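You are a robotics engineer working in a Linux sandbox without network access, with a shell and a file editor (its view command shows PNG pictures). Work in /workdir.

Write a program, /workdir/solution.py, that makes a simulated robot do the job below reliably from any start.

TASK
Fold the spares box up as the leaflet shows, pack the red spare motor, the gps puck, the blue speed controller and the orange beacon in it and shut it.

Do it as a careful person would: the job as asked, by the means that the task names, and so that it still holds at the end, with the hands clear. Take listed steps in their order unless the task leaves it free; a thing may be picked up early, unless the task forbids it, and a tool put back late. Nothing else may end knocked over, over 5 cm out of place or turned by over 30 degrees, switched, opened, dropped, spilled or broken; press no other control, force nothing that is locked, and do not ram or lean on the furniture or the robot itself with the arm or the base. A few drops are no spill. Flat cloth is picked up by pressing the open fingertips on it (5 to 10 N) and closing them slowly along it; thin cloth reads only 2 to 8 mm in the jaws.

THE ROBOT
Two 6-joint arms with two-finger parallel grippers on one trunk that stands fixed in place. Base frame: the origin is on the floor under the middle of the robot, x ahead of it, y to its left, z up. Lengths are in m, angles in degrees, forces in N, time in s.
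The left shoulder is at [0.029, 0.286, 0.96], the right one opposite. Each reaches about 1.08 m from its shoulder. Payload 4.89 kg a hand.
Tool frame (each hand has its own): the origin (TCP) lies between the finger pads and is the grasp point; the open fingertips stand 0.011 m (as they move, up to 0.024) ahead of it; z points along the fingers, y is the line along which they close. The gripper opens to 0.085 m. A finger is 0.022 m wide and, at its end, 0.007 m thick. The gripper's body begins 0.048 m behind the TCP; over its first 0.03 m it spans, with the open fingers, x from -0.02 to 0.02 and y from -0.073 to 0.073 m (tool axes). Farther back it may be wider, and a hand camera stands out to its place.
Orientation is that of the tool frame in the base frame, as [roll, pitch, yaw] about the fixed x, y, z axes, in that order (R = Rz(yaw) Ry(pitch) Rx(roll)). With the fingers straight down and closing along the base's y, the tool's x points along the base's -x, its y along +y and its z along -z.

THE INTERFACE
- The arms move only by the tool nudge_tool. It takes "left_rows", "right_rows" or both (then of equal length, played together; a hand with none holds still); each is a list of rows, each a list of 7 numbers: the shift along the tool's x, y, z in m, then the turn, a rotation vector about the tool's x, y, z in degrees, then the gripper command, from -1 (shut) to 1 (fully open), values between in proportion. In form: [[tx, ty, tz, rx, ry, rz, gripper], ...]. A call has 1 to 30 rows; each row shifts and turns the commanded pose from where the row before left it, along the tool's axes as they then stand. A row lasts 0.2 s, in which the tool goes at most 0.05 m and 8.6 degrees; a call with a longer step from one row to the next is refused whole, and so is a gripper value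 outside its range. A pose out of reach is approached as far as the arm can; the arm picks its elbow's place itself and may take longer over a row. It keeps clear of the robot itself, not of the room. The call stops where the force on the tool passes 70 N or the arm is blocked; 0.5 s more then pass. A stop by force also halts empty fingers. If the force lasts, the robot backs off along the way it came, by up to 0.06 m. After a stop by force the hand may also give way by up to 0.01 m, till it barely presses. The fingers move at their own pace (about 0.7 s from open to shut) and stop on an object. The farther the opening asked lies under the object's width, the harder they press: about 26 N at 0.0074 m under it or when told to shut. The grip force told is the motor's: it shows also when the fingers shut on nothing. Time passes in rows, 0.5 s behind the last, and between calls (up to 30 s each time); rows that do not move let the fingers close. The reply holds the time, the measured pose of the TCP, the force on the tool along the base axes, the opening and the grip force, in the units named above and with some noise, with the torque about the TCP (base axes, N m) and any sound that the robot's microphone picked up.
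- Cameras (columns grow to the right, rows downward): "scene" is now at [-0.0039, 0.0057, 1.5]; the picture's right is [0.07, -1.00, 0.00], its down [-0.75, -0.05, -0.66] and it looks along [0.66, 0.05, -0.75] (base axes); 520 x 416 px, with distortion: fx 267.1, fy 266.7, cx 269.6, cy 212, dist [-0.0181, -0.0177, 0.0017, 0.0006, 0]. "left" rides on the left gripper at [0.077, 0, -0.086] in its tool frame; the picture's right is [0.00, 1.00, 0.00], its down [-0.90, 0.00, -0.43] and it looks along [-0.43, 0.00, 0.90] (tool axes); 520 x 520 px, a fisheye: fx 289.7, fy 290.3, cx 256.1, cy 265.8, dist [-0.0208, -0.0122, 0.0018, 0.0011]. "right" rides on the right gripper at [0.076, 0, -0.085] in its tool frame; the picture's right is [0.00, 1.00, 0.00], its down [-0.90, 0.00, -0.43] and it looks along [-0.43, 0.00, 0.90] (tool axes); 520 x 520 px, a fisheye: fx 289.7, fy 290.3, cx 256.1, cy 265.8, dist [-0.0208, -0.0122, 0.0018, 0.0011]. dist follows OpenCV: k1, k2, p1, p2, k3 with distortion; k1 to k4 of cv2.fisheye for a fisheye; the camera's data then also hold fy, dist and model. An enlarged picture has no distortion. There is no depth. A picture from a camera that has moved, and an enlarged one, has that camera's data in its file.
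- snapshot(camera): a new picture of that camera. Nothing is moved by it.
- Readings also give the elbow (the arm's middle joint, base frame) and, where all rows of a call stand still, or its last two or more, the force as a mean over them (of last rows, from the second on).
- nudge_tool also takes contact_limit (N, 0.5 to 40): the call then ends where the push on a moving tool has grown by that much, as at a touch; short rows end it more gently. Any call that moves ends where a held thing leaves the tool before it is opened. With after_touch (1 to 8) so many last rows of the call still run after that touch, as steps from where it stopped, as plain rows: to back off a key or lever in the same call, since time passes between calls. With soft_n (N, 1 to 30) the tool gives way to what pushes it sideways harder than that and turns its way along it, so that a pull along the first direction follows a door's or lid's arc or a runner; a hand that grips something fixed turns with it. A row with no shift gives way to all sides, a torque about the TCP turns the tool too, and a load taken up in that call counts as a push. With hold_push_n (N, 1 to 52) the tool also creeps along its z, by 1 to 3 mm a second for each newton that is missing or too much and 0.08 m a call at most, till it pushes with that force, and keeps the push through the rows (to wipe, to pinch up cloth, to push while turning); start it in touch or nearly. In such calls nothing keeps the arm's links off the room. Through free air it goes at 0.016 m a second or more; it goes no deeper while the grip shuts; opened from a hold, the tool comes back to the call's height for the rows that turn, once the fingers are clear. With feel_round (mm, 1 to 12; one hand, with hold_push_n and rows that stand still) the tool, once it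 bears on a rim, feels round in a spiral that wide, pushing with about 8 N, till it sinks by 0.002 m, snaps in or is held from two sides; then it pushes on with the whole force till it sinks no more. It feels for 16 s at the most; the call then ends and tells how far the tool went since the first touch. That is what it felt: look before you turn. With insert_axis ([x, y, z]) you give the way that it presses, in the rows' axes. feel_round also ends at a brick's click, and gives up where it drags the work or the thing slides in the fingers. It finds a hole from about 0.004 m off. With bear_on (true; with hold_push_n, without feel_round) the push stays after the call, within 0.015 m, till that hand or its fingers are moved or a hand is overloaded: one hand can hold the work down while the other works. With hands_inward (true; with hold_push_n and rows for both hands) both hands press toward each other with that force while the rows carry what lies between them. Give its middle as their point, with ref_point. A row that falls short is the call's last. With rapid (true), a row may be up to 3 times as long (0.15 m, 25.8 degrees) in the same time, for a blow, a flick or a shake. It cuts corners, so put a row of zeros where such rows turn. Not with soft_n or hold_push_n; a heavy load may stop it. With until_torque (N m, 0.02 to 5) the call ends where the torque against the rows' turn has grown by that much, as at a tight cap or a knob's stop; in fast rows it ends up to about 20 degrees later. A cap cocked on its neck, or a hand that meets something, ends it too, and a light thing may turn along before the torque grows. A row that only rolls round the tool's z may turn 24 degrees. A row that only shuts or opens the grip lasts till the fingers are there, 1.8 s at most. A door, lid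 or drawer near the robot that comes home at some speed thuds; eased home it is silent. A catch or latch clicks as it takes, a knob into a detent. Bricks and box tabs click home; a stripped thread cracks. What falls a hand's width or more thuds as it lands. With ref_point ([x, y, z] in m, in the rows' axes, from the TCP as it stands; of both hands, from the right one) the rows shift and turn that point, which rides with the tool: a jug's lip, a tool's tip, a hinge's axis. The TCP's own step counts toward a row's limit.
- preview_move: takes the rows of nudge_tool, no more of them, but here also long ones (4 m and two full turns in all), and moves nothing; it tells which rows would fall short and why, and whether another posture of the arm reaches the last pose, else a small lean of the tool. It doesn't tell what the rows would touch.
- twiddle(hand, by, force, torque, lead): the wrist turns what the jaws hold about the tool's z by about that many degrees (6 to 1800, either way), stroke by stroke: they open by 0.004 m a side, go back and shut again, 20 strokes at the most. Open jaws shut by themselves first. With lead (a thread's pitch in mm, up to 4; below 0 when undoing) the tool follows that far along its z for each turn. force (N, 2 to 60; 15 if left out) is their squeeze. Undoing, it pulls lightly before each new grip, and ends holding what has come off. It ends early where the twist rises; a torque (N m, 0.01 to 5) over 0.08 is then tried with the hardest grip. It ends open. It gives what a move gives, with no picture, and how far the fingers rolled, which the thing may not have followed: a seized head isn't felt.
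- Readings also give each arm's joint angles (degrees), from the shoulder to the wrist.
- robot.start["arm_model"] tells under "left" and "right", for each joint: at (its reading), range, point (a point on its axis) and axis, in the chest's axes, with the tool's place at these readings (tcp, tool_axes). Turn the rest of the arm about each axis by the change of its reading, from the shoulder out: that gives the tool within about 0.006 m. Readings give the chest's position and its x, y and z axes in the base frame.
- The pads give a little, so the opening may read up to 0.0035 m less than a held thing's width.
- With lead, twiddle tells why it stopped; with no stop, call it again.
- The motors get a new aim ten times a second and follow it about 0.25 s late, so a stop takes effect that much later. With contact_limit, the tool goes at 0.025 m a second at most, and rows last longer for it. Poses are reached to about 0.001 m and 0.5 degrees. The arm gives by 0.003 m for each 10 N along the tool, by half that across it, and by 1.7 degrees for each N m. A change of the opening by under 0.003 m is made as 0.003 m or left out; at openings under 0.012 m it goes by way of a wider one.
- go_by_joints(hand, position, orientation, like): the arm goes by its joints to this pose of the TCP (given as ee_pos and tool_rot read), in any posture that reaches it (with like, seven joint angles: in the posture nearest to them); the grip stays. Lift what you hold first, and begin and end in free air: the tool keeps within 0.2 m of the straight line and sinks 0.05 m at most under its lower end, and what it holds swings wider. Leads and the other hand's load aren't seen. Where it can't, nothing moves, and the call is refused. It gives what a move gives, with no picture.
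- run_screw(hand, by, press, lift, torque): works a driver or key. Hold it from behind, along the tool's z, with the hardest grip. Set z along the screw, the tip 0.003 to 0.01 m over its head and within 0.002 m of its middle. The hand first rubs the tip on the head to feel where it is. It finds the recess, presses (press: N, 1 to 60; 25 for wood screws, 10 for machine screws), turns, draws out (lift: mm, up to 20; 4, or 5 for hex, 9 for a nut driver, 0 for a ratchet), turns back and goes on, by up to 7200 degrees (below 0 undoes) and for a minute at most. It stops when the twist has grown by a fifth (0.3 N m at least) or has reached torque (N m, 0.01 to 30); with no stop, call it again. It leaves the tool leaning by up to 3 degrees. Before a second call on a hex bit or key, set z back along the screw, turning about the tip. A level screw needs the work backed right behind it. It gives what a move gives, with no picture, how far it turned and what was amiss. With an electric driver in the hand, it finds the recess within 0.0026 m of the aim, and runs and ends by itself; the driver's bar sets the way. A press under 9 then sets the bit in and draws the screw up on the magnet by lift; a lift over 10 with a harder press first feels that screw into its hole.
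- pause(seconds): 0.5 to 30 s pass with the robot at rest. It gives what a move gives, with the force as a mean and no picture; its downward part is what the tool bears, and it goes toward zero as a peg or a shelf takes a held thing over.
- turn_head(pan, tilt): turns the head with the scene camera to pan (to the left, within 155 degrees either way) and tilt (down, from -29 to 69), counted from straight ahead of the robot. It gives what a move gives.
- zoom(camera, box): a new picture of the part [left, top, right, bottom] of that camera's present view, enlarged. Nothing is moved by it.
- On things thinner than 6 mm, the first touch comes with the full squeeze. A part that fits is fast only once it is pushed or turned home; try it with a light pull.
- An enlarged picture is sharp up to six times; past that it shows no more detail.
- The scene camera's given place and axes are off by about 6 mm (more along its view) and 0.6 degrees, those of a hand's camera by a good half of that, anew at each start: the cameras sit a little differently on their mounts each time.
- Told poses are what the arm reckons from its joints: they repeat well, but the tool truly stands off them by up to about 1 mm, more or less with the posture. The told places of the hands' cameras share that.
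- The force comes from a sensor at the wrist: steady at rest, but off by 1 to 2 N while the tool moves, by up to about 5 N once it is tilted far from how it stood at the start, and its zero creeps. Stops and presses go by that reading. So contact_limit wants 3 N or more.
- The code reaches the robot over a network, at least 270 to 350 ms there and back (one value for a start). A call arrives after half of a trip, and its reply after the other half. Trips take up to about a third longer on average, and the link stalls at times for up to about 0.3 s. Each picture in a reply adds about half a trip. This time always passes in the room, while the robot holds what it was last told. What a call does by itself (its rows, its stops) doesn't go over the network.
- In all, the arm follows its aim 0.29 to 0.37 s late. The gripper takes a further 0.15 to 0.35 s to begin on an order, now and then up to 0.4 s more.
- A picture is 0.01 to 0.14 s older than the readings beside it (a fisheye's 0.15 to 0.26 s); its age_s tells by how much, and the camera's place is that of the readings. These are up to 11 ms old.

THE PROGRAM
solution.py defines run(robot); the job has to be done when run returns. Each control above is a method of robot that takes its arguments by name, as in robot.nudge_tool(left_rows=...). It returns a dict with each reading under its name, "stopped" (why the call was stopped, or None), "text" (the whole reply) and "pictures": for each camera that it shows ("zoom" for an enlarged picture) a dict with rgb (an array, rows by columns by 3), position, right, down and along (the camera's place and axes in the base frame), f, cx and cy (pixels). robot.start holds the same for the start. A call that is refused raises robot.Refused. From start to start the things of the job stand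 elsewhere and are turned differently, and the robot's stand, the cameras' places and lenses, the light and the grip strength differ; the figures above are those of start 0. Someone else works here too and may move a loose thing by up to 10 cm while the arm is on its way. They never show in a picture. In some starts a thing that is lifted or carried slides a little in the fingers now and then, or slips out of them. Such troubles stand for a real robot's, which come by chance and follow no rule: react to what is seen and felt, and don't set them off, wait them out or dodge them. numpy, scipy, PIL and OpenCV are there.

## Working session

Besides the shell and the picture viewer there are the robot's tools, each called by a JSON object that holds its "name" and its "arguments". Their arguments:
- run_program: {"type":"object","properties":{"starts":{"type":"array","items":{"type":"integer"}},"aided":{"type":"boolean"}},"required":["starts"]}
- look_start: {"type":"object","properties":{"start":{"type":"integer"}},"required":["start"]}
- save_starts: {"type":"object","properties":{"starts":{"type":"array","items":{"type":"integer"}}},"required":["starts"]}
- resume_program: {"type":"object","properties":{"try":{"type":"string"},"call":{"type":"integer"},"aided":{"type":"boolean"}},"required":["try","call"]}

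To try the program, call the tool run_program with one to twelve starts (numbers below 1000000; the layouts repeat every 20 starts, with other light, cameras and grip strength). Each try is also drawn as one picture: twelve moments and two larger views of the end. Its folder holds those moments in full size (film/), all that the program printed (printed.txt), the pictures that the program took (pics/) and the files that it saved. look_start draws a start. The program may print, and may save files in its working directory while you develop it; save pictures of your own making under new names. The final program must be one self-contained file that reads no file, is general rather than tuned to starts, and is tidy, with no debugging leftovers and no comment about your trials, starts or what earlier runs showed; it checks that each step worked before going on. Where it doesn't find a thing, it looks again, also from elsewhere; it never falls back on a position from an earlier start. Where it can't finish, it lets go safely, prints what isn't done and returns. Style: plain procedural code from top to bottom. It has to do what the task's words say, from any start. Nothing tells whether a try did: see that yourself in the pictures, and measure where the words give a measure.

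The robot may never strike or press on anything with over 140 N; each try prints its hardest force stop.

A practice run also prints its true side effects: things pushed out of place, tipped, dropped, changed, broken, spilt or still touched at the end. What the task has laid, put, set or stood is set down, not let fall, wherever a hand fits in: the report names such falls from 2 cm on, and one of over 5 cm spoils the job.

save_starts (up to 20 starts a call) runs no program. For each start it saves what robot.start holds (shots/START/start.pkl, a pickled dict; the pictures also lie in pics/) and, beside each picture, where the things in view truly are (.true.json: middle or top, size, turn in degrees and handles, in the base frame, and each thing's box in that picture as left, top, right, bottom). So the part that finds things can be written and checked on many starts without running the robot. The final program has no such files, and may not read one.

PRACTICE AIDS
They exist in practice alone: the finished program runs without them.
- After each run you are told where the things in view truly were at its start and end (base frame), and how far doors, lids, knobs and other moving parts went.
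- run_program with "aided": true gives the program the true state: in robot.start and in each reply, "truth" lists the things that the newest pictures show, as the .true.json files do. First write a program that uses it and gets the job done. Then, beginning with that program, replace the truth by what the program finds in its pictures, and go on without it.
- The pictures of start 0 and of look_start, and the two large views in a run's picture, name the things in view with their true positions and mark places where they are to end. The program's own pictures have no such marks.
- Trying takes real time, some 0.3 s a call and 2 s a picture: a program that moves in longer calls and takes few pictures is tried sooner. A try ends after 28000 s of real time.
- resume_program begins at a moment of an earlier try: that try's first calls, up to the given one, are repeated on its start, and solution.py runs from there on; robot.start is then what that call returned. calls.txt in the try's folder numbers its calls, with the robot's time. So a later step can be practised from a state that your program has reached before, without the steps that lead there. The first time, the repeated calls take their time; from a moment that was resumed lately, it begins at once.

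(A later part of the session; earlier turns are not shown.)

{"name": "run_program", "arguments": {"starts": [0,1,3,4,5,7,8,9,10,11,12,13], "aided": true}}

```text
start 0: the program ran to its end; ended at 961 s after 416 calls; force stops 0; side effects: none; picture: runs/041_start0/film.png
truly, at the start (base frame, m): spares box middle [0.698, -0.055, 0.741], turned 5.0 degrees; red spare motor middle [0.729, -0.283, 0.751], turned 52.0 degrees; spares box inside top [0.698, -0.053, 0.743], turned 5.0 degrees; gps puck middle [0.532, -0.303, 0.749], turned 104.0 degrees; blue speed controller middle [0.825, 0.25, 0.748], turned 11.0 degrees; orange beacon middle [0.528, 0.295, 0.749], turned 56.0 degrees; spares box left lid wing middle [0.577, 0.136, 0.741], turned to 0.0 degrees (shut 90.0, open 0.0); spares box left back ear middle [0.575, 0.036, 0.741], turned to 0.0 degrees (shut 90.0, open 0.0); spares box lid middle [0.683, 0.142, 0.741], turned to 0.0 degrees (shut 90.0, open 0.0); spares box lid flap middle [0.675, 0.233, 0.741], turned to 0.0 degrees (shut 90.0, open 0.0); spares box inner wall middle [0.711, -0.211, 0.741], turned to 0.0 degrees (shut 90.0, open 0.0); spares box back wall middle [0.69, 0.046, 0.741], turned to -0.0 degrees (shut 90.0, open 0.0); spares box wall top middle [0.709, -0.184, 0.741], turned to -0.0 degrees (shut 90.0, open 0.0); spares box front wall middle [0.706, -0.156, 0.741], turned to -0.0 degrees (shut 90.0, open 0.0); spares box left side middle [0.583, -0.064, 0.741], turned to 0.0 degrees (shut 90.0, open 0.0); spares box left front ear middle [0.591, -0.166, 0.741], turned to -0.0 degrees (shut 90.0, open 0.0)
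truly, at the end (base frame, m): spares box middle [0.572, -0.067, 0.741], turned 0.0 degrees; spares box wall top middle [0.571, -0.141, 0.791], turned to 85.8 degrees (shut 90.0, open 0.0); spares box front wall middle [0.571, -0.144, 0.766], turned to 89.4 degrees (shut 90.0, open 0.0); spares box inner wall middle [0.572, -0.137, 0.767], turned to 93.3 degrees (shut 90.0, open 0.0); spares box lid flap middle [0.572, -0.132, 0.768], turned to 86.5 degrees (shut 90.0, open 0.0); orange push-on propeller middle [0.607, 0.675, 0.761], turned 0.0 degrees; spares box left side middle [0.48, -0.067, 0.766], turned to 89.4 degrees (shut 90.0, open 0.0); spares box left lid wing middle [0.488, -0.062, 0.771], turned to 100.0 degrees (shut 90.0, open 0.0); spares box lid middle [0.572, -0.06, 0.79], turned to 93.2 degrees (shut 90.0, open 0.0); green push-on propeller middle [0.657, 0.675, 0.761], turned 0.0 degrees
truly, parts that move: spares box left lid wing turns from 90 (shut) to 0 (open) degrees: 0 at the start, 0 to 169.1 on the way, 100 at the end; spares box left back ear turns from 90 (shut) to 0 (open) degrees: 0 at the start, -27.8 to 150.6 on the way, 89.4 at the end; spares box lid turns from 90 (shut) to 0 (open) degrees: 0 at the start, -0.5 to 93.2 on the way, 93.2 at the end; spares box lid flap turns from 90 (shut) to 0 (open) degrees: 0 at the start, 0 to 98.1 on the way, 86.5 at the end; spares box inner wall turns from 90 (shut) to 0 (open) degrees: 0 at the start, 0 to 108.5 on the way, 93.3 at the end; spares box back wall turns from 90 (shut) to 0 (open) degrees: -0 at the start, -0.7 to 90.5 on the way, 87.5 at the end; spares box wall top turns from 90 (shut) to 0 (open) degrees: -0 at the start, -0 to 92.5 on the way, 85.8 at the end; spares box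 front wall turns from 90 (shut) to 0 (open) degrees: -0 at the start, -0.2 to 91.2 on the way, 89.4 at the end
[250] While trying to set the tray down: the box has been moved.
[254] It did not work to set the tray down.
[352] It did not work to shut the lid.
[373] It did not work to shut the lid.
[394] It did not work to shut the lid.
[415] It did not work to shut the lid.
[415] Stopped: could not shut the lid. Not done: shut the box.
end t 961.1

start 1: the program ran to its end; ended at 735 s after 339 calls; force stops 0; side effects: none; picture: runs/041_start1/film.png
truly, at the start (base frame, m): spares box middle [0.585, 0.008, 0.741], turned 31.0 degrees; red spare motor middle [0.59, -0.287, 0.751], turned -37.0 degrees; spares box inside top [0.584, 0.01, 0.743], turned 31.0 degrees; gps puck middle [0.797, -0.193, 0.749], turned 148.0 degrees; blue speed controller middle [0.829, 0.245, 0.748], turned -18.0 degrees; orange beacon middle [0.745, 0.293, 0.749], turned -22.0 degrees; spares box inner wall middle [0.664, -0.127, 0.741], turned to -0.0 degrees (shut 90.0, open 0.0); spares box right lid wing middle [0.574, 0.234, 0.741], turned to 0.0 degrees (shut 90.0, open 0.0); spares box wall top middle [0.65, -0.103, 0.741], turned to -0.0 degrees (shut 90.0, open 0.0); spares box left front ear middle [0.537, -0.139, 0.741], turned to -0.0 degrees (shut 90.0, open 0.0); spares box front wall middle [0.636, -0.079, 0.741], turned to -0.0 degrees (shut 90.0, open 0.0); spares box right back ear middle [0.634, 0.154, 0.741], turned to 0.0 degrees (shut 90.0, open 0.0); spares box lid middle [0.485, 0.178, 0.741], turned to -0.0 degrees (shut 90.0, open 0.0); spares box lid flap middle [0.438, 0.257, 0.741], turned to 0.0 degrees (shut 90.0, open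 0.0); spares box right front ear middle [0.737, -0.021, 0.741], turned to -0.0 degrees (shut 90.0, open 0.0); spares box right side middle [0.685, 0.067, 0.741], turned to 0.0 degrees (shut 90.0, open 0.0)
truly, at the end (base frame, m): spares box middle [0.574, -0.063, 0.741], turned -1.0 degrees; spares box wall top middle [0.574, -0.137, 0.791], turned to 88.2 degrees (shut 90.0, open 0.0); spares box front wall middle [0.574, -0.14, 0.766], turned to 89.4 degrees (shut 90.0, open 0.0); spares box inner wall middle [0.574, -0.133, 0.767], turned to 90.9 degrees (shut 90.0, open 0.0); spares box lid flap middle [0.574, -0.129, 0.771], turned to 87.3 degrees (shut 90.0, open 0.0); orange push-on propeller middle [0.607, 0.675, 0.761], turned 0.0 degrees; spares box left side middle [0.483, -0.063, 0.766], turned to 90.1 degrees (shut 90.0, open 0.0); spares box left lid wing middle [0.491, -0.059, 0.772], turned to 99.7 degrees (shut 90.0, open 0.0); green push-on propeller middle [0.657, 0.675, 0.761], turned 0.0 degrees; spares box lid middle [0.574, -0.056, 0.791], turned to 92.3 degrees (shut 90.0, open 0.0)
truly, parts that move: spares box inner wall turns from 90 (shut) to 0 (open) degrees: -0 at the start, -0 to 104.6 on the way, 90.9 at the end; spares box right lid wing turns from 90 (shut) to 0 (open) degrees: 0 at the start, 0 to 168.9 on the way, 99.8 at the end; spares box wall top turns from 90 (shut) to 0 (open) degrees: -0 at the start, -0 to 98.5 on the way, 88.2 at the end; spares box left front ear turns from 90 (shut) to 0 (open) degrees: -0 at the start, -26.7 to 150.9 on the way, 89.6 at the end; spares box front wall turns from 90 (shut) to 0 (open) degrees: -0 at the start, -0.2 to 90.9 on the way, 89.4 at the end; spares box right back ear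 turns from 90 (shut) to 0 (open) degrees: 0 at the start, -27.3 to 148.8 on the way, 89.5 at the end; spares box lid turns from 90 (shut) to 0 (open) degrees: -0 at the start, -0.1 to 92.3 on the way, 92.3 at the end; spares box lid flap turns from 90 (shut) to 0 (open) degrees: 0 at the start, 0 to 98.9 on the way, 87.3 at the end
end t 734.7

start 3: the program ran to its end; ended at 797 s after 366 calls; force stops 0; side effects: none; picture: runs/041_start3/film.png
truly, at the start (base frame, m): spares box middle [0.553, 0.031, 0.741], turned -164.0 degrees; red spare motor middle [0.81, -0.299, 0.751], turned -40.0 degrees; spares box inside top [0.554, 0.029, 0.743], turned -164.0 degrees; gps puck middle [0.742, -0.266, 0.749], turned 166.0 degrees; blue speed controller middle [0.525, 0.279, 0.748], turned 13.0 degrees; orange beacon middle [0.698, 0.242, 0.749], turned -92.0 degrees; spares box lid middle [0.607, -0.159, 0.741], turned to 0.0 degrees (shut 90.0, open 0.0); spares box lid flap middle [0.632, -0.247, 0.741], turned to 0.0 degrees (shut 90.0, open 0.0); spares box right lid wing middle [0.506, -0.191, 0.741], turned to 0.0 degrees (shut 90.0, open 0.0); spares box left lid wing middle [0.709, -0.133, 0.741], turned to 0.0 degrees (shut 90.0, open 0.0); spares box back wall middle [0.581, -0.067, 0.741], turned to -0.0 degrees (shut 90.0, open 0.0); spares box right back ear middle [0.469, -0.097, 0.741], turned to 0.0 degrees (shut 90.0, open 0.0); spares box left back ear middle [0.692, -0.035, 0.741], turned to 0.0 degrees (shut 90.0, open 0.0); spares box inner wall middle [0.511, 0.182, 0.741], turned to -0.0 degrees (shut 90.0, open 0.0); spares box wall top middle [0.519, 0.155, 0.741], turned to -0.0 degrees (shut 90.0, open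 0.0); spares box front wall middle [0.526, 0.128, 0.741], turned to -0.0 degrees (shut 90.0, open 0.0)
truly, at the end (base frame, m): spares box inside top [0.574, 0.051, 0.743], turned -179.0 degrees; spares box wall top middle [0.573, 0.126, 0.791], turned to 87.7 degrees (shut 90.0, open 0.0); spares box front wall middle [0.573, 0.13, 0.766], turned to 89.4 degrees (shut 90.0, open 0.0); spares box inner wall middle [0.573, 0.123, 0.767], turned to 91.4 degrees (shut 90.0, open 0.0); spares box lid flap middle [0.573, 0.118, 0.769], turned to 86.5 degrees (shut 90.0, open 0.0); orange push-on propeller middle [0.607, 0.675, 0.761], turned 0.0 degrees; green push-on propeller middle [0.657, 0.675, 0.761], turned 0.0 degrees; spares box right side middle [0.482, 0.052, 0.766], turned to 90.2 degrees (shut 90.0, open 0.0); spares box right lid wing middle [0.49, 0.048, 0.771], turned to 100.6 degrees (shut 90.0, open 0.0); spares box lid middle [0.574, 0.046, 0.79], turned to 93.1 degrees (shut 90.0, open 0.0)
truly, parts that move: spares box lid turns from 90 (shut) to 0 (open) degrees: 0 at the start, -0.1 to 93.1 on the way, 93.1 at the end; spares box lid flap turns from 90 (shut) to 0 (open) degrees: 0 at the start, 0 to 98 on the way, 86.5 at the end; spares box right lid wing turns from 90 (shut) to 0 (open) degrees: 0 at the start, 0 to 170.1 on the way, 100.6 at the end; spares box left lid wing turns from 90 (shut) to 0 (open) degrees: 0 at the start, 0 to 171.3 on the way, 101.2 at the end; spares box back wall turns from 90 (shut) to 0 (open) degrees: -0 at the start, -0.6 to 90.5 on the way, 87.5 at the end; spares box right back ear turns from 90 (shut) to 0 (open) degrees: 0 at the start, -26.7 to 150.5 on the way, 89.4 at the end; spares box left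 back ear turns from 90 (shut) to 0 (open) degrees: 0 at the start, -26.1 to 147.5 on the way, 89.4 at the end; spares box inner wall turns from 90 (shut) to 0 (open) degrees: -0 at the start, -0 to 108.1 on the way, 91.4 at the end
[155] It did not work to fold the front wall.
[186] While trying to fold the front wall: the card did not stand against the finger.
end t 797.1

start 4: the program ran to its end; ended at 766 s after 353 calls; force stops 0; side effects: none; picture: runs/041_start4/film.png
truly, at the start (base frame, m): spares box middle [0.529, 0.025, 0.741], turned 154.0 degrees; red spare motor middle [0.584, -0.314, 0.751], turned 10.0 degrees; spares box inside top [0.528, 0.024, 0.743], turned 154.0 degrees; gps puck middle [0.725, -0.21, 0.749], turned -36.0 degrees; blue speed controller middle [0.5, 0.308, 0.748], turned -68.0 degrees; orange beacon middle [0.652, 0.247, 0.749], turned 10.0 degrees; box leaflet middle [0.898, -0.114, 0.873], turned -90.0 degrees; spares box left lid wing middle [0.536, -0.201, 0.741], turned to 0.0 degrees (shut 90.0, open 0.0); spares box left back ear middle [0.589, -0.116, 0.741], turned to 0.0 degrees (shut 90.0, open 0.0); spares box inner wall middle [0.597, 0.166, 0.741], turned to -0.0 degrees (shut 90.0, open 0.0); spares box left side middle [0.633, -0.025, 0.741], turned to 0.0 degrees (shut 90.0, open 0.0); spares box wall top middle [0.585, 0.141, 0.741], turned to -0.0 degrees (shut 90.0, open 0.0); gps mast middle [0.827, 0.567, 0.79], turned 90.0 degrees; spares box front wall middle [0.573, 0.116, 0.741], turned to -0.0 degrees (shut 90.0, open 0.0); gold thumb nut middle [0.762, 0.565, 0.759], turned 90.0 degrees; spares box left front ear middle [0.678, 0.067, 0.741], turned to -0.0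 degrees (shut 90.0, open 0.0)
truly, at the end (base frame, m): spares box inside top [0.526, 0.058, 0.743], turned 179.0 degrees; orange push-on propeller middle [0.557, 0.625, 0.761], turned 0.0 degrees; spares box wall top middle [0.527, 0.133, 0.791], turned to 89.3 degrees (shut 90.0, open 0.0); spares box front wall middle [0.527, 0.137, 0.766], turned to 89.4 degrees (shut 90.0, open 0.0); green push-on propeller middle [0.607, 0.625, 0.761], turned 0.0 degrees; spares box inner wall middle [0.527, 0.129, 0.766], turned to 89.9 degrees (shut 90.0, open 0.0); spares box lid flap middle [0.527, 0.125, 0.769], turned to 86.5 degrees (shut 90.0, open 0.0); green push-on propeller middle [0.657, 0.625, 0.761], turned 0.0 degrees; spares box right side middle [0.435, 0.061, 0.766], turned to 90.1 degrees (shut 90.0, open 0.0); spares box right lid wing middle [0.443, 0.057, 0.771], turned to 99.9 degrees (shut 90.0, open 0.0); spares box lid middle [0.526, 0.053, 0.79], turned to 93.2 degrees (shut 90.0, open 0.0); propeller board middle [0.697, 0.625, 0.754], turned -90.0 degrees; gold thumb nut middle [0.762, 0.565, 0.759], turned 90.0 degrees; spares box left side middle [0.618, 0.059, 0.766], turned to 90.3 degrees (shut 90.0, open 0.0)
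truly, parts that move: spares box left lid wing turns from 90 (shut) to 0 (open) degrees: 0 at the start, 0 to 170.8 on the way, 100.8 at the end; spares box left back ear turns from 90 (shut) to 0 (open) degrees: 0 at the start, -22.3 to 151.3 on the way, 89.5 at the end; spares box inner wall turns from 90 (shut) to 0 (open) degrees: -0 at the start, -0 to 107.4 on the way, 89.9 at the end; spares box left side turns from 90 (shut) to 0 (open) degrees: 0 at the start, 0 to 144.2 on the way, 90.3 at the end; spares box wall top turns from 90 (shut) to 0 (open) degrees: -0 at the start, -0 to 98.6 on the way, 89.3 at the end; spares box front wall turns from 90 (shut) to 0 (open) degrees: -0 at the start, -0.1 to 90.9 on the way, 89.4 at the end; spares box left front ear turns from 90 (shut) to 0 (open) degrees: -0 at the start, -22.3 to 155 on the way, 89.6 at the end; spares box lid flap turns from 90 (shut) to 0 (open) degrees: 0 at the start, 0 to 95.2 on the way, 86.5 at the end
[161] It did not work to press the tabs home.
[174] It did not work to press the tabs home.
end t 765.6

start 5: the program ran to its end; ended at 724 s after 337 calls; force stops 0; side effects: none; picture: runs/041_start5/film.png
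truly, at the start (base frame, m): spares box middle [0.529, 0.059, 0.741], turned -175.0 degrees; red spare motor middle [0.683, -0.253, 0.751], turned 150.0 degrees; spares box inside top [0.529, 0.057, 0.743], turned -175.0 degrees; gps puck middle [0.581, -0.299, 0.749], turned 162.0 degrees; blue speed controller middle [0.661, 0.3, 0.748], turned 162.0 degrees; orange beacon middle [0.711, 0.162, 0.749], turned 106.0 degrees; spares box left front ear middle [0.635, 0.172, 0.741], turned to -0.0 degrees (shut 90.0, open 0.0); spares box inner wall middle [0.514, 0.215, 0.741], turned to -0.0 degrees (shut 90.0, open 0.0); spares box wall top middle [0.516, 0.187, 0.741], turned to -0.0 degrees (shut 90.0, open 0.0); spares box front wall middle [0.519, 0.16, 0.741], turned to -0.0 degrees (shut 90.0, open 0.0); box leaflet middle [0.861, 0.118, 0.873], turned -93.0 degrees; spares box left side middle [0.644, 0.07, 0.741], turned to 0.0 degrees (shut 90.0, open 0.0); spares box lid flap middle [0.556, -0.229, 0.741], turned to 0.0 degrees (shut 90.0, open 0.0); spares box lid middle [0.548, -0.138, 0.741], turned to 0.0 degrees (shut 90.0, open 0.0); spares box left lid wing middle [0.653, -0.131, 0.741], turned to 0.0 degrees (shut 90.0, open 0.0); spares box right lid wing middle [0.443, -0.151, 0.741], turned to 0.0 degrees (shut 90.0, open 0.0)
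truly, at the end (base frame, m): spares box middle [0.51, 0.073, 0.741], turned 180.0 degrees; spares box inside top [0.51, 0.071, 0.743], turned 180.0 degrees; spares box wall top middle [0.51, 0.147, 0.791], turned to 88.4 degrees (shut 90.0, open 0.0); spares box front wall middle [0.51, 0.15, 0.766], turned to 89.4 degrees (shut 90.0, open 0.0); spares box inner wall middle [0.51, 0.143, 0.767], turned to 90.7 degrees (shut 90.0, open 0.0); spares box lid flap middle [0.51, 0.138, 0.768], turned to 86.2 degrees (shut 90.0, open 0.0); orange push-on propeller middle [0.507, 0.675, 0.761], turned 0.0 degrees; green push-on propeller middle [0.557, 0.675, 0.761], turned 0.0 degrees; green push-on propeller middle [0.607, 0.675, 0.761], turned 0.0 degrees; spares box lid middle [0.51, 0.066, 0.789], turned to 93.5 degrees (shut 90.0, open 0.0); spares box right side middle [0.419, 0.073, 0.766], turned to 91.0 degrees (shut 90.0, open 0.0); spares box right lid wing middle [0.426, 0.069, 0.771], turned to 100.1 degrees (shut 90.0, open 0.0); orange push-on propeller middle [0.657, 0.675, 0.761], turned 0.0 degrees; propeller board middle [0.647, 0.675, 0.754], turned -90.0 degrees; spares box left side middle [0.601, 0.073, 0.766], turned to 90.7 degrees (shut 90.0, open 0.0); gps mast middle [0.777, 0.617, 0.79], turned 90.0 degrees
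truly, parts that move: spares box left front ear turns from 90 (shut) to 0 (open) degrees: -0 at the start, -27.9 to 148.5 on the way, 89.6 at the end; spares box inner wall turns from 90 (shut) to 0 (open) degrees: -0 at the start, -0 to 104.1 on the way, 90.7 at the end; spares box wall top turns from 90 (shut) to 0 (open) degrees: -0 at the start, -0 to 98.8 on the way, 88.4 at the end; spares box front wall turns from 90 (shut) to 0 (open) degrees: -0 at the start, -0.2 to 90.7 on the way, 89.4 at the end; spares box left side turns from 90 (shut) to 0 (open) degrees: 0 at the start, 0 to 146.6 on the way, 90.7 at the end; spares box lid flap turns from 90 (shut) to 0 (open) degrees: 0 at the start, 0 to 97.1 on the way, 86.2 at the end; spares box lid turns from 90 (shut) to 0 (open) degrees: 0 at the start, -0.1 to 93.5 on the way, 93.5 at the end; spares box left lid wing turns from 90 (shut) to 0 (open) degrees: 0 at the start, 0 to 171.2 on the way, 101.2 at the end
[280] While packing: the grip missed the blue speed controller.
end t 723.5

start 7: the program ran to its end; ended at 752 s after 354 calls; force stops 0; side effects: none; picture: runs/041_start7/film.png
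truly, at the start (base frame, m): spares box middle [0.55, 0.035, 0.741], turned 167.0 degrees; red spare motor middle [0.388, -0.318, 0.751], turned -168.0 degrees; spares box inside top [0.549, 0.034, 0.743], turned 167.0 degrees; gps puck middle [0.617, -0.285, 0.749], turned -74.0 degrees; blue speed controller middle [0.422, 0.277, 0.748], turned 177.0 degrees; orange beacon middle [0.578, 0.276, 0.749], turned 126.0 degrees; spares box left lid wing middle [0.608, -0.183, 0.741], turned to 0.0 degrees (shut 90.0, open 0.0); spares box lid middle [0.506, -0.157, 0.741], turned to 0.0 degrees (shut 90.0, open 0.0); spares box left back ear middle [0.64, -0.089, 0.741], turned to 0.0 degrees (shut 90.0, open 0.0); spares box lid flap middle [0.485, -0.246, 0.741], turned to 0.0 degrees (shut 90.0, open 0.0); spares box back wall middle [0.527, -0.063, 0.741], turned to -0.0 degrees (shut 90.0, open 0.0); spares box right front ear middle [0.459, 0.161, 0.741], turned to -0.0 degrees (shut 90.0, open 0.0); spares box inner wall middle [0.585, 0.188, 0.741], turned to -0.0 degrees (shut 90.0, open 0.0); spares box wall top middle [0.578, 0.161, 0.741], turned to -0.0 degrees (shut 90.0, open 0.0); spares box right lid wing middle [0.402, -0.136, 0.741], turned to 0.0 degrees (shut 90.0, open 0.0); box leaflet middle [0.828, -0.039, 0.873], turned -103.0 degrees
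truly, at the end (base frame, m): spares box middle [0.511, 0.069, 0.741], turned -179.0 degrees; spares box wall top middle [0.511, 0.143, 0.791], turned to 88.6 degrees (shut 90.0, open 0.0); spares box front wall middle [0.511, 0.146, 0.766], turned to 89.4 degrees (shut 90.0, open 0.0); spares box lid flap middle [0.511, 0.135, 0.774], turned to 88.2 degrees (shut 90.0, open 0.0); spares box inner wall middle [0.511, 0.139, 0.767], turned to 90.6 degrees (shut 90.0, open 0.0); orange push-on propeller middle [0.507, 0.675, 0.761], turned 0.0 degrees; green push-on propeller middle [0.557, 0.675, 0.761], turned 0.0 degrees; green push-on propeller middle [0.607, 0.675, 0.761], turned 0.0 degrees; spares box lid middle [0.511, 0.062, 0.792], turned to 91.2 degrees (shut 90.0, open 0.0); spares box right lid wing middle [0.427, 0.065, 0.774], turned to 99.2 degrees (shut 90.0, open 0.0); spares box right side middle [0.42, 0.069, 0.766], turned to 90.4 degrees (shut 90.0, open 0.0); orange push-on propeller middle [0.657, 0.675, 0.761], turned 0.0 degrees; propeller board middle [0.647, 0.675, 0.754], turned -90.0 degrees; spares box left side middle [0.603, 0.07, 0.766], turned to 90.7 degrees (shut 90.0, open 0.0)
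truly, parts that move: spares box left lid wing turns from 90 (shut) to 0 (open) degrees: 0 at the start, 0 to 171.4 on the way, 101.3 at the end; spares box lid turns from 90 (shut) to 0 (open) degrees: 0 at the start, -0.1 to 91.2 on the way, 91.2 at the end; spares box left back ear turns from 90 (shut) to 0 (open) degrees: 0 at the start, -27.9 to 149.6 on the way, 89.5 at the end; spares box lid flap turns from 90 (shut) to 0 (open) degrees: 0 at the start, 0 to 96.7 on the way, 88.2 at the end; spares box back wall turns from 90 (shut) to 0 (open) degrees: -0 at the start, -0.7 to 90.5 on the way, 87.3 at the end; spares box right front ear turns from 90 (shut) to 0 (open) degrees: -0 at the start, -27.6 to 149.1 on the way, 89.6 at the end; spares box inner wall turns from 90 (shut) to 0 (open) degrees: -0 at the start, -0 to 106.8 on the way, 90.6 at the end; spares box wall top turns from 90 (shut) to 0 (open) degrees: -0 at the start, -0 to 98.8 on the way, 88.6 at the end
[164] It did not work to press the tabs home.
end t 752.2

start 8: the program ran to its end; ended at 518 s after 253 calls; force stops 0; side effects: none; picture: runs/041_start8/film.png
truly, at the start (base frame, m): spares box middle [0.57, 0.116, 0.741], turned 8.0 degrees; red spare motor middle [0.592, -0.108, 0.751], turned -3.0 degrees; spares box inside top [0.569, 0.117, 0.743], turned 8.0 degrees; gps puck middle [0.759, -0.136, 0.749], turned 88.0 degrees; blue speed controller middle [0.745, 0.323, 0.748], turned -34.0 degrees; orange beacon middle [0.756, 0.1, 0.749], turned -1.0 degrees; spares box right lid wing middle [0.647, 0.329, 0.741], turned to 0.0 degrees (shut 90.0, open 0.0); spares box lid flap middle [0.53, 0.402, 0.741], turned to 0.0 degrees (shut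 90.0, open 0.0); spares box lid middle [0.543, 0.311, 0.741], turned to 0.0 degrees (shut 90.0, open 0.0); spares box right back ear middle [0.671, 0.231, 0.741], turned to 0.0 degrees (shut 90.0, open 0.0); spares box inner wall middle [0.591, -0.039, 0.741], turned to 0.0 degrees (shut 90.0, open 0.0); spares box wall top middle [0.587, -0.012, 0.741], turned to -0.0 degrees (shut 90.0, open 0.0); spares box back wall middle [0.556, 0.216, 0.741], turned to 0.0 degrees (shut 90.0, open 0.0); spares box left front ear middle [0.468, -0.002, 0.741], turned to -0.0 degrees (shut 90.0, open 0.0); spares box front wall middle [0.583, 0.015, 0.741], turned to -0.0 degrees (shut 90.0, open 0.0); spares box left lid wing middle [0.438, 0.3, 0.741], turned to 0.0 degrees (shut 90.0, open 0.0)
truly, at the end (base frame, m): spares box middle [0.521, -0.076, 0.741], turned 0.0 degrees; red spare motor middle [0.655, -0.243, 0.751], turned -3.0 degrees; spares box inside top [0.521, -0.074, 0.743], turned 0.0 degrees; gps puck middle [0.759, -0.136, 0.749], turned 88.0 degrees; blue speed controller middle [0.745, 0.323, 0.748], turned -34.0 degrees; orange beacon middle [0.756, 0.1, 0.749], turned -1.0 degrees; spares box wall top middle [0.521, -0.183, 0.783], turned to 36.1 degrees (shut 90.0, open 0.0); spares box inner wall middle [0.521, -0.161, 0.796], turned to 68.3 degrees (shut 90.0, open 0.0); spares box lid flap middle [0.523, 0.213, 0.742], turned to 0.1 degrees (shut 90.0, open 0.0); spares box front wall middle [0.521, -0.168, 0.761], turned to 51.3 degrees (shut 90.0, open 0.0); spares box left front ear middle [0.457, -0.15, 0.768], turned to 87.7 degrees (shut 90.0, open 0.0); spares box right front ear middle [0.585, -0.151, 0.768], turned to 87.6 degrees (shut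 90.0, open 0.0); spares box left lid wing middle [0.417, 0.125, 0.742], turned to 0.1 degrees (shut 90.0, open 0.0); spares box lid middle [0.523, 0.122, 0.742], turned to -0.1 degrees (shut 90.0, open 0.0); spares box left side middle [0.429, -0.075, 0.766], turned to 87.0 degrees (shut 90.0, open 0.0); spares box right lid wing middle [0.628, 0.124, 0.742], turned to 0.2 degrees (shut 90.0, open 0.0)
truly, parts that move: spares box right lid wing turns from 90 (shut) to 0 (open) degrees: 0 at the start, 0 to 0.2 on the way, 0.2 at the end; spares box lid flap turns from 90 (shut) to 0 (open) degrees: 0 at the start, 0 to 0.1 on the way, 0.1 at the end; spares box lid turns from 90 (shut) to 0 (open) degrees: 0 at the start, -0.1 to 0.8 on the way, -0.1 at the end; spares box right back ear turns from 90 (shut) to 0 (open) degrees: 0 at the start, -27.4 to 149.3 on the way, 86.7 at the end; spares box inner wall turns from 90 (shut) to 0 (open) degrees: 0 at the start, 0 to 116.6 on the way, 68.3 at the end; spares box wall top turns from 90 (shut) to 0 (open) degrees: -0 at the start, -0.1 to 64.1 on the way, 36.1 at the end; spares box back wall turns from 90 (shut) to 0 (open) degrees: 0 at the start, -0.6 to 0.3 on the way, 0.2 at the end; spares box left front ear turns from 90 (shut) to 0 (open) degrees: -0 at the start, -27.9 to 151.4 on the way, 87.7 at the end
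[171] It did not work to fold the front wall.
[190] While trying to fold the front wall: the card did not stand against the finger.
[194] It did not work to fold the front wall.
[213] While trying to fold the front wall: the card did not stand against the finger.
[217] It did not work to fold the front wall.
[248] While trying to fold the front wall: the card did not stand against the finger.
[252] It did not work to fold the front wall.
[252] Stopped: could not fold the front wall. Not done: fold the tray, fold the lid, pack the spares, shut the box.
end t 517.6

start 9: the program ran to its end; ended at 804 s after 376 calls; force stops 0; side effects: none; picture: runs/041_start9/film.png
truly, at the start (base frame, m): spares box middle [0.491, -0.018, 0.741], turned -43.0 degrees; red spare motor middle [0.483, -0.307, 0.751], turned -82.0 degrees; spares box inside top [0.492, -0.017, 0.743], turned -43.0 degrees; gps puck middle [0.632, -0.209, 0.749], turned 79.0 degrees; blue speed controller middle [0.404, 0.239, 0.748], turned 14.0 degrees; orange beacon middle [0.576, 0.293, 0.749], turned 73.0 degrees; spares box lid flap middle [0.687, 0.194, 0.741], turned to 0.0 degrees (shut 90.0, open 0.0); box leaflet middle [0.844, -0.089, 0.873], turned -97.0 degrees; spares box lid middle [0.625, 0.127, 0.741], turned to 0.0 degrees (shut 90.0, open 0.0); spares box left lid wing middle [0.55, 0.201, 0.741], turned to 0.0 degrees (shut 90.0, open 0.0); spares box right side middle [0.576, -0.097, 0.741], turned to 0.0 degrees (shut 90.0, open 0.0); spares box right lid wing middle [0.705, 0.057, 0.741], turned to 0.0 degrees (shut 90.0, open 0.0); spares box right front ear middle [0.507, -0.172, 0.741], turned to -0.0 degrees (shut 90.0, open 0.0); spares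 box right back ear middle [0.645, -0.023, 0.741], turned to 0.0 degrees (shut 90.0, open 0.0); spares box back wall middle [0.56, 0.056, 0.741], turned to -0.0 degrees (shut 90.0, open 0.0); spares box left back ear middle [0.474, 0.135, 0.741], turned to 0.0 degrees (shut 90.0, open 0.0)
truly, at the end (base frame, m): spares box middle [0.5, -0.041, 0.741], turned -2.0 degrees; spares box wall top middle [0.497, -0.115, 0.791], turned to 88.7 degrees (shut 90.0, open 0.0); spares box front wall middle [0.497, -0.118, 0.766], turned to 89.4 degrees (shut 90.0, open 0.0); orange push-on propeller middle [0.507, 0.675, 0.761], turned 0.0 degrees; spares box inner wall middle [0.497, -0.111, 0.767], turned to 90.4 degrees (shut 90.0, open 0.0); spares box lid flap middle [0.497, -0.106, 0.771], turned to 87.2 degrees (shut 90.0, open 0.0); green push-on propeller middle [0.557, 0.675, 0.761], turned 0.0 degrees; green push-on propeller middle [0.607, 0.675, 0.761], turned 0.0 degrees; orange push-on propeller middle [0.657, 0.675, 0.761], turned 0.0 degrees; spares box lid middle [0.5, -0.034, 0.791], turned to 92.4 degrees (shut 90.0, open 0.0); propeller board middle [0.647, 0.675, 0.754], turned -90.0 degrees; spares box left lid wing middle [0.416, -0.034, 0.772], turned to 100.6 degrees (shut 90.0, open 0.0); spares box left side middle [0.409, -0.038, 0.766], turned to 90.5 degrees (shut 90.0, open 0.0); spares box left back ear middle [0.439, 0.035, 0.766], turned to 89.5 degrees (shut 90.0, open 0.0); spares box back wall middle [0.502, 0.037, 0.766], turned to 87.5 degrees (shut 90.0, open 0.0); spares box right side middle [0.591, -0.044, 0.766], turned to 90.4 degrees (shut 90.0, open 0.0)
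truly, parts that move: spares box lid flap turns from 90 (shut) to 0 (open) degrees: 0 at the start, 0 to 97.4 on the way, 87.2 at the end; spares box lid turns from 90 (shut) to 0 (open) degrees: 0 at the start, -0.1 to 92.4 on the way, 92.4 at the end; spares box left lid wing turns from 90 (shut) to 0 (open) degrees: 0 at the start, 0 to 170.1 on the way, 100.6 at the end; spares box right side turns from 90 (shut) to 0 (open) degrees: 0 at the start, 0 to 146.6 on the way, 90.4 at the end; spares box right lid wing turns from 90 (shut) to 0 (open) degrees: 0 at the start, 0 to 171.1 on the way, 101.2 at the end; spares box right front ear turns from 90 (shut) to 0 (open) degrees: -0 at the start, -27.9 to 148.8 on the way, 89.6 at the end; spares box right back ear turns from 90 (shut) to 0 (open) degrees: 0 at the start, -27.9 to 148.2 on the way, 89.5 at the end; spares box back wall turns from 90 (shut) to 0 (open) degrees: -0 at the start, -0.5 to 90.5 on the way, 87.5 at the end
[344] While trying to shut the lid: the box has been moved.
[348] It did not work to shut the lid.
[350] While trying to shut the lid: the box has been moved.
[354] It did not work to shut the lid.
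end t 803.8

start 10: the program ran to its end; ended at 80 s after 44 calls; force stops 0; side effects: none; picture: runs/041_start10/film.png
truly, at the start (base frame, m): spares box middle [0.6, 0.118, 0.741], turned -166.0 degrees; red spare motor middle [0.47, -0.177, 0.751], turned 29.0 degrees; spares box inside top [0.6, 0.117, 0.743], turned -166.0 degrees; gps puck middle [0.548, -0.283, 0.749], turned 141.0 degrees; blue speed controller middle [0.792, 0.065, 0.748], turned 31.0 degrees; orange beacon middle [0.722, 0.331, 0.749], turned -89.0 degrees; spares box left front ear middle [0.687, 0.246, 0.741], turned to -0.0 degrees (shut 90.0, open 0.0); spares box lid flap middle [0.67, -0.162, 0.741], turned to 0.0 degrees (shut 90.0, open 0.0); spares box inner wall middle [0.562, 0.27, 0.741], turned to 0.0 degrees (shut 90.0, open 0.0); spares box wall top middle [0.568, 0.244, 0.741], turned to -0.0 degrees (shut 90.0, open 0.0); gps mast middle [0.877, 0.617, 0.79], turned 90.0 degrees; spares box front wall middle [0.575, 0.216, 0.741], turned to -0.0 degrees (shut 90.0, open 0.0); spares box right lid wing middle [0.546, -0.102, 0.741], turned to 0.0 degrees (shut 90.0, open 0.0); gold thumb nut middle [0.812, 0.615, 0.759], turned 90.0 degrees; spares box lid middle [0.647, -0.073, 0.741], turned to 0.0 degrees (shut 90.0, open 0.0); spares box left side middle [0.712, 0.146, 0.741], turned to 0.0 degrees (shut 90.0, open 0.0)
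truly, at the end (base frame, m): spares box middle [0.6, 0.118, 0.741], turned -166.0 degrees; red spare motor middle [0.451, -0.23, 0.751], turned 29.0 degrees; spares box inside top [0.6, 0.117, 0.743], turned -166.0 degrees; gps puck middle [0.548, -0.283, 0.749], turned 141.0 degrees; blue speed controller middle [0.729, -0.219, 0.748], turned 32.0 degrees; orange beacon middle [0.722, 0.331, 0.749], turned -89.0 degrees; spares box lid flap middle [0.67, -0.162, 0.741], turned to -0.0 degrees (shut 90.0, open 0.0); spares box lid middle [0.647, -0.073, 0.741], turned to -0.0 degrees (shut 90.0, open 0.0); spares box left lid wing middle [0.751, -0.051, 0.741], turned to 0.0 degrees (shut 90.0, open 0.0); spares box right lid wing middle [0.546, -0.102, 0.741], turned to 0.0 degrees (shut 90.0, open 0.0); spares box back wall middle [0.624, 0.02, 0.741], turned to 0.0 degrees (shut 90.0, open 0.0); spares box left back ear middle [0.737, 0.049, 0.742], turned to 0.0 degrees (shut 90.0, open 0.0); box leaflet middle [0.94, 0.028, 0.873], turned -92.0 degrees; spares box right back ear middle [0.512, -0.008, 0.742], turned to 0.0 degrees (shut 90.0, open 0.0); spares box left side middle [0.712, 0.146, 0.741], turned to 0.0 degrees (shut 90.0, open 0.0); spares box right side middle [0.487, 0.09, 0.742], turned to 0.0 degrees (shut 90.0, open 0.0)
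truly, parts that move: spares box left front ear turns from 90 (shut) to 0 (open) degrees: -0 at the start, -0 to -0 on the way, -0 at the end; spares box lid flap turns from 90 (shut) to 0 (open) degrees: 0 at the start, 0 to 0 on the way, -0 at the end; spares box inner wall turns from 90 (shut) to 0 (open) degrees: 0 at the start, 0 to 0 on the way, -0 at the end; spares box wall top turns from 90 (shut) to 0 (open) degrees: -0 at the start, -0 to -0 on the way, -0 at the end; spares box front wall turns from 90 (shut) to 0 (open) degrees: -0 at the start, -0 to -0 on the way, -0 at the end; spares box right lid wing turns from 90 (shut) to 0 (open) degrees: 0 at the start, 0 to 0 on the way, 0 at the end; spares box lid turns from 90 (shut) to 0 (open) degrees: 0 at the start, 0 to 0 on the way, -0 at the end; spares box left side turns from 90 (shut) to 0 (open) degrees: 0 at the start, 0 to 0 on the way, 0 at the end
[37] While making room: a pose was out of reach.
[40] While laying the box ready: a pose was out of reach.
[41] While laying the box ready: a pose was out of reach.
[42] While laying the box ready: a pose was out of reach.
[43] While laying the box ready: a pose was out of reach.
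[43] Stopped: could not lay the box ready. Not done: lay the box ready, fold the tray, fold the lid, pack the spares, shut the box.
[44] While drawing back: a pose was out of reach.
end t 80.1

start 11: the program ran to its end; ended at 455 s after 222 calls; force stops 0; side effects: none; picture: runs/041_start11/film.png
truly, at the start (base frame, m): spares box middle [0.499, 0.129, 0.741], turned 162.0 degrees; red spare motor middle [0.45, -0.218, 0.751], turned 9.0 degrees; spares box inside top [0.499, 0.127, 0.743], turned 162.0 degrees; gps puck middle [0.676, -0.16, 0.749], turned 94.0 degrees; blue speed controller middle [0.567, 0.379, 0.748], turned -26.0 degrees; orange beacon middle [0.707, 0.331, 0.749], turned -47.0 degrees; spares box inner wall middle [0.549, 0.277, 0.741], turned to -0.0 degrees (shut 90.0, open 0.0); spares box wall top middle [0.54, 0.251, 0.741], turned to -0.0 degrees (shut 90.0, open 0.0); spares box left lid wing middle [0.536, -0.095, 0.741], turned to 0.0 degrees (shut 90.0, open 0.0); spares box right front ear middle [0.421, 0.263, 0.741], turned to -0.0 degrees (shut 90.0, open 0.0); spares box front wall middle [0.531, 0.225, 0.741], turned to -0.0 degrees (shut 90.0, open 0.0); spares box left back ear middle [0.577, -0.003, 0.741], turned to 0.0 degrees (shut 90.0, open 0.0); spares box lid middle [0.437, -0.058, 0.741], turned to -0.0 degrees (shut 90.0, open 0.0); spares box back wall middle [0.467, 0.033, 0.741], turned to -0.0 degrees (shut 90.0, open 0.0); spares box lid flap middle [0.408, -0.145, 0.741], turned to 0.0 degrees (shut 90.0, open 0.0); spares box left front ear middle [0.642, 0.189, 0.741], turned to -0.0 degrees (shut 90.0, open 0.0)
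truly, at the end (base frame, m): spares box middle [0.522, 0.142, 0.741], turned -180.0 degrees; red spare motor middle [0.45, -0.218, 0.751], turned 9.0 degrees; spares box inside top [0.522, 0.141, 0.743], turned -180.0 degrees; gps puck middle [0.676, -0.16, 0.749], turned 94.0 degrees; blue speed controller middle [0.567, 0.379, 0.748], turned -26.0 degrees; orange beacon middle [0.707, 0.331, 0.749], turned -47.0 degrees; spares box wall top middle [0.522, 0.25, 0.783], turned to 36.5 degrees (shut 90.0, open 0.0); spares box inner wall middle [0.522, 0.228, 0.796], turned to 68.3 degrees (shut 90.0, open 0.0); spares box right front ear middle [0.458, 0.217, 0.768], turned to 87.6 degrees (shut 90.0, open 0.0); spares box front wall middle [0.522, 0.235, 0.761], turned to 51.1 degrees (shut 90.0, open 0.0); spares box left front ear middle [0.586, 0.217, 0.767], turned to 86.8 degrees (shut 90.0, open 0.0); spares box right side middle [0.429, 0.142, 0.766], turned to 86.2 degrees (shut 90.0, open 0.0); spares box lid flap middle [0.523, -0.146, 0.742], turned to 0.1 degrees (shut 90.0, open 0.0); spares box left side middle [0.615, 0.143, 0.766], turned to 87.1 degrees (shut 90.0, open 0.0); spares box right back ear middle [0.457, 0.068, 0.768], turned to 86.9 degrees (shut 90.0, open 0.0); orange push-on propeller middle [0.557, 0.725, 0.761], turned 0.0 degrees
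truly, parts that move: spares box inner wall turns from 90 (shut) to 0 (open) degrees: -0 at the start, -0 to 116.3 on the way, 68.3 at the end; spares box wall top turns from 90 (shut) to 0 (open) degrees: -0 at the start, -0 to 64.8 on the way, 36.5 at the end; spares box left lid wing turns from 90 (shut) to 0 (open) degrees: 0 at the start, 0 to 0.1 on the way, 0.1 at the end; spares box right front ear turns from 90 (shut) to 0 (open) degrees: -0 at the start, -25.5 to 151.4 on the way, 87.6 at the end; spares box front wall turns from 90 (shut) to 0 (open) degrees: -0 at the start, -0.2 to 91.3 on the way, 51.1 at the end; spares box left back ear turns from 90 (shut) to 0 (open) degrees: 0 at the start, -27.9 to 148.9 on the way, 86.4 at the end; spares box lid turns from 90 (shut) to 0 (open) degrees: -0 at the start, -0.1 to 0.8 on the way, -0.1 at the end; spares box back wall turns from 90 (shut) to 0 (open) degrees: -0 at the start, -0.5 to 0.2 on the way, 0.1 at the end
[152] It did not work to fold the front wall.
[171] While trying to fold the front wall: the card did not stand against the finger.
[175] It did not work to fold the front wall.
[194] While trying to fold the front wall: the card did not stand against the finger.
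[198] It did not work to fold the front wall.
[217] While trying to fold the front wall: the card did not stand against the finger.
[221] It did not work to fold the front wall.
[221] Stopped: could not fold the front wall. Not done: fold the tray, fold the lid, pack the spares, shut the box.
end t 455.0

start 12: the program ran to its end; ended at 766 s after 359 calls; force stops 0; side effects: none; picture: runs/041_start12/film.png
truly, at the start (base frame, m): spares box middle [0.529, 0.009, 0.741], turned 151.0 degrees; red spare motor middle [0.711, -0.118, 0.751], turned -83.0 degrees; spares box inside top [0.528, 0.008, 0.743], turned 151.0 degrees; gps puck middle [0.68, -0.202, 0.749], turned 151.0 degrees; blue speed controller middle [0.635, 0.275, 0.748], turned -95.0 degrees; orange beacon middle [0.721, 0.15, 0.749], turned -177.0 degrees; spares box left lid wing middle [0.522, -0.217, 0.741], turned to 0.0 degrees (shut 90.0, open 0.0); spares box left back ear middle [0.58, -0.136, 0.741], turned to 0.0 degrees (shut 90.0, open 0.0); spares box lid middle [0.432, -0.163, 0.741], turned to -0.0 degrees (shut 90.0, open 0.0); spares box left side middle [0.63, -0.048, 0.741], turned to 0.0 degrees (shut 90.0, open 0.0); spares box lid flap middle [0.387, -0.242, 0.741], turned to 0.0 degrees (shut 90.0, open 0.0); spares box back wall middle [0.479, -0.079, 0.741], turned to -0.0 degrees (shut 90.0, open 0.0); box leaflet middle [0.878, -0.114, 0.873], turned -87.0 degrees; gps mast middle [0.827, 0.617, 0.79], turned 90.0 degrees; gold thumb nut middle [0.762, 0.615, 0.759], turned 90.0 degrees; spares box right lid wing middle [0.338, -0.113, 0.741], turned to 0.0 degrees (shut 90.0, open 0.0)
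truly, at the end (base frame, m): spares box middle [0.519, 0.073, 0.741], turned 180.0 degrees; spares box inside top [0.519, 0.071, 0.743], turned 180.0 degrees; spares box wall top middle [0.519, 0.146, 0.791], turned to 88.5 degrees (shut 90.0, open 0.0); spares box front wall middle [0.519, 0.149, 0.766], turned to 89.4 degrees (shut 90.0, open 0.0); spares box inner wall middle [0.519, 0.142, 0.767], turned to 90.6 degrees (shut 90.0, open 0.0); spares box lid flap middle [0.519, 0.138, 0.769], turned to 86.7 degrees (shut 90.0, open 0.0); orange push-on propeller middle [0.557, 0.675, 0.761], turned 0.0 degrees; green push-on propeller middle [0.607, 0.675, 0.761], turned 0.0 degrees; spares box lid middle [0.519, 0.066, 0.79], turned to 92.9 degrees (shut 90.0, open 0.0); spares box right lid wing middle [0.435, 0.069, 0.772], turned to 100.6 degrees (shut 90.0, open 0.0); spares box right side middle [0.428, 0.073, 0.766], turned to 90.7 degrees (shut 90.0, open 0.0); green push-on propeller middle [0.657, 0.675, 0.761], turned 0.0 degrees; spares box left side middle [0.61, 0.072, 0.766], turned to 90.6 degrees (shut 90.0, open 0.0)
truly, parts that move: spares box left lid wing turns from 90 (shut) to 0 (open) degrees: 0 at the start, 0 to 170.7 on the way, 100.8 at the end; spares box left back ear turns from 90 (shut) to 0 (open) degrees: 0 at the start, -27.9 to 148.7 on the way, 89.5 at the end; spares box lid turns from 90 (shut) to 0 (open) degrees: -0 at the start, -0.1 to 92.9 on the way, 92.9 at the end; spares box left side turns from 90 (shut) to 0 (open) degrees: 0 at the start, 0 to 146.7 on the way, 90.6 at the end; spares box lid flap turns from 90 (shut) to 0 (open) degrees: 0 at the start, 0 to 97.3 on the way, 86.7 at the end; spares box back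 wall turns from 90 (shut) to 0 (open) degrees: -0 at the start, -0.6 to 90.5 on the way, 87.5 at the end; spares box right lid wing turns from 90 (shut) to 0 (open) degrees: 0 at the start, 0 to 170.1 on the way, 100.6 at the end; spares box right front ear turns from 90 (shut) to 0 (open) degrees: -0 at the start, -24.6 to 149.5 on the way, 89.6 at the end
end t 765.8

start 13: the program ran to its end; ended at 112 s after 56 calls; force stops 0; side effects: none; picture: runs/041_start13/film.png
truly, at the start (base frame, m): spares box middle [0.471, -0.061, 0.741], turned 152.0 degrees; red spare motor middle [0.615, -0.274, 0.751], turned 179.0 degrees; spares box inside top [0.47, -0.062, 0.743], turned 152.0 degrees; gps puck middle [0.662, -0.348, 0.749], turned -4.0 degrees; blue speed controller middle [0.458, 0.191, 0.748], turned -98.0 degrees; orange beacon middle [0.543, 0.186, 0.749], turned 132.0 degrees; spares box inner wall middle [0.544, 0.078, 0.741], turned to -0.0 degrees (shut 90.0, open 0.0); spares box wall top middle [0.531, 0.053, 0.741], turned to -0.0 degrees (shut 90.0, open 0.0); spares box front wall middle [0.518, 0.029, 0.741], turned to -0.0 degrees (shut 90.0, open 0.0); spares box right front ear middle [0.416, 0.084, 0.741], turned to -0.0 degrees (shut 90.0, open 0.0); spares box left front ear middle [0.621, -0.024, 0.741], turned to -0.0 degrees (shut 90.0, open 0.0); box leaflet middle [0.812, -0.006, 0.873], turned -79.0 degrees; spares box right side middle [0.368, -0.007, 0.741], turned to 0.0 degrees (shut 90.0, open 0.0); spares box left side middle [0.574, -0.115, 0.741], turned to 0.0 degrees (shut 90.0, open 0.0); spares box left back ear middle [0.527, -0.204, 0.741], turned to 0.0 degrees (shut 90.0, open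 0.0); spares box left lid wing middle [0.471, -0.287, 0.741], turned to 0.0 degrees (shut 90.0, open 0.0)
truly, at the end (base frame, m): spares box middle [0.471, -0.061, 0.741], turned 152.0 degrees; red spare motor middle [0.589, -0.326, 0.751], turned 179.0 degrees; spares box inside top [0.47, -0.062, 0.743], turned 152.0 degrees; gps puck middle [0.662, -0.348, 0.749], turned -4.0 degrees; blue speed controller middle [0.362, 0.215, 0.748], turned -98.0 degrees; orange beacon middle [0.539, -0.372, 0.749], turned 132.0 degrees; spares box left lid wing middle [0.471, -0.287, 0.742], turned to 0.0 degrees (shut 90.0, open 0.0); spares box left back ear middle [0.527, -0.204, 0.742], turned to 0.0 degrees (shut 90.0, open 0.0); spares box lid middle [0.379, -0.236, 0.741], turned to -0.0 degrees (shut 90.0, open 0.0); spares box lid flap middle [0.337, -0.317, 0.741], turned to 0.0 degrees (shut 90.0, open 0.0); spares box back wall middle [0.424, -0.151, 0.741], turned to 0.0 degrees (shut 90.0, open 0.0); spares box left side middle [0.574, -0.115, 0.742], turned to 0.0 degrees (shut 90.0, open 0.0); spares box right lid wing middle [0.284, -0.189, 0.741], turned to -0.0 degrees (shut 90.0, open 0.0); spares box right back ear middle [0.321, -0.096, 0.742], turned to 0.0 degrees (shut 90.0, open 0.0); spares box left front ear middle [0.621, -0.024, 0.742], turned to -0.0 degrees (shut 90.0, open 0.0); spares box front wall middle [0.518, 0.029, 0.741], turned to -0.0 degrees (shut 90.0, open 0.0)
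truly, parts that move: spares box inner wall turns from 90 (shut) to 0 (open) degrees: -0 at the start, -0 to -0 on the way, -0 at the end; spares box wall top turns from 90 (shut) to 0 (open) degrees: -0 at the start, -0 to -0 on the way, -0 at the end; spares box front wall turns from 90 (shut) to 0 (open) degrees: -0 at the start, -0 to -0 on the way, -0 at the end; spares box right front ear turns from 90 (shut) to 0 (open) degrees: -0 at the start, -0 to -0 on the way, -0 at the end; spares box left front ear turns from 90 (shut) to 0 (open) degrees: -0 at the start, -0 to -0 on the way, -0 at the end; spares box right side turns from 90 (shut) to 0 (open) degrees: 0 at the start, 0 to 0 on the way, 0 at the end; spares box left side turns from 90 (shut) to 0 (open) degrees: 0 at the start, 0 to 0 on the way, 0 at the end; spares box left back ear turns from 90 (shut) to 0 (open) degrees: 0 at the start, 0 to 0 on the way, 0 at the end
[49] While making room: a pose was out of reach.
[52] While laying the box ready: a pose was out of reach.
[53] While laying the box ready: a pose was out of reach.
[54] While laying the box ready: a pose was out of reach.
[55] While laying the box ready: a pose was out of reach.
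[55] Stopped: could not lay the box ready. Not done: lay the box ready, fold the tray, fold the lid, pack the spares, shut the box.
[56] While drawing back: a pose was out of reach.
end t 111.3
```

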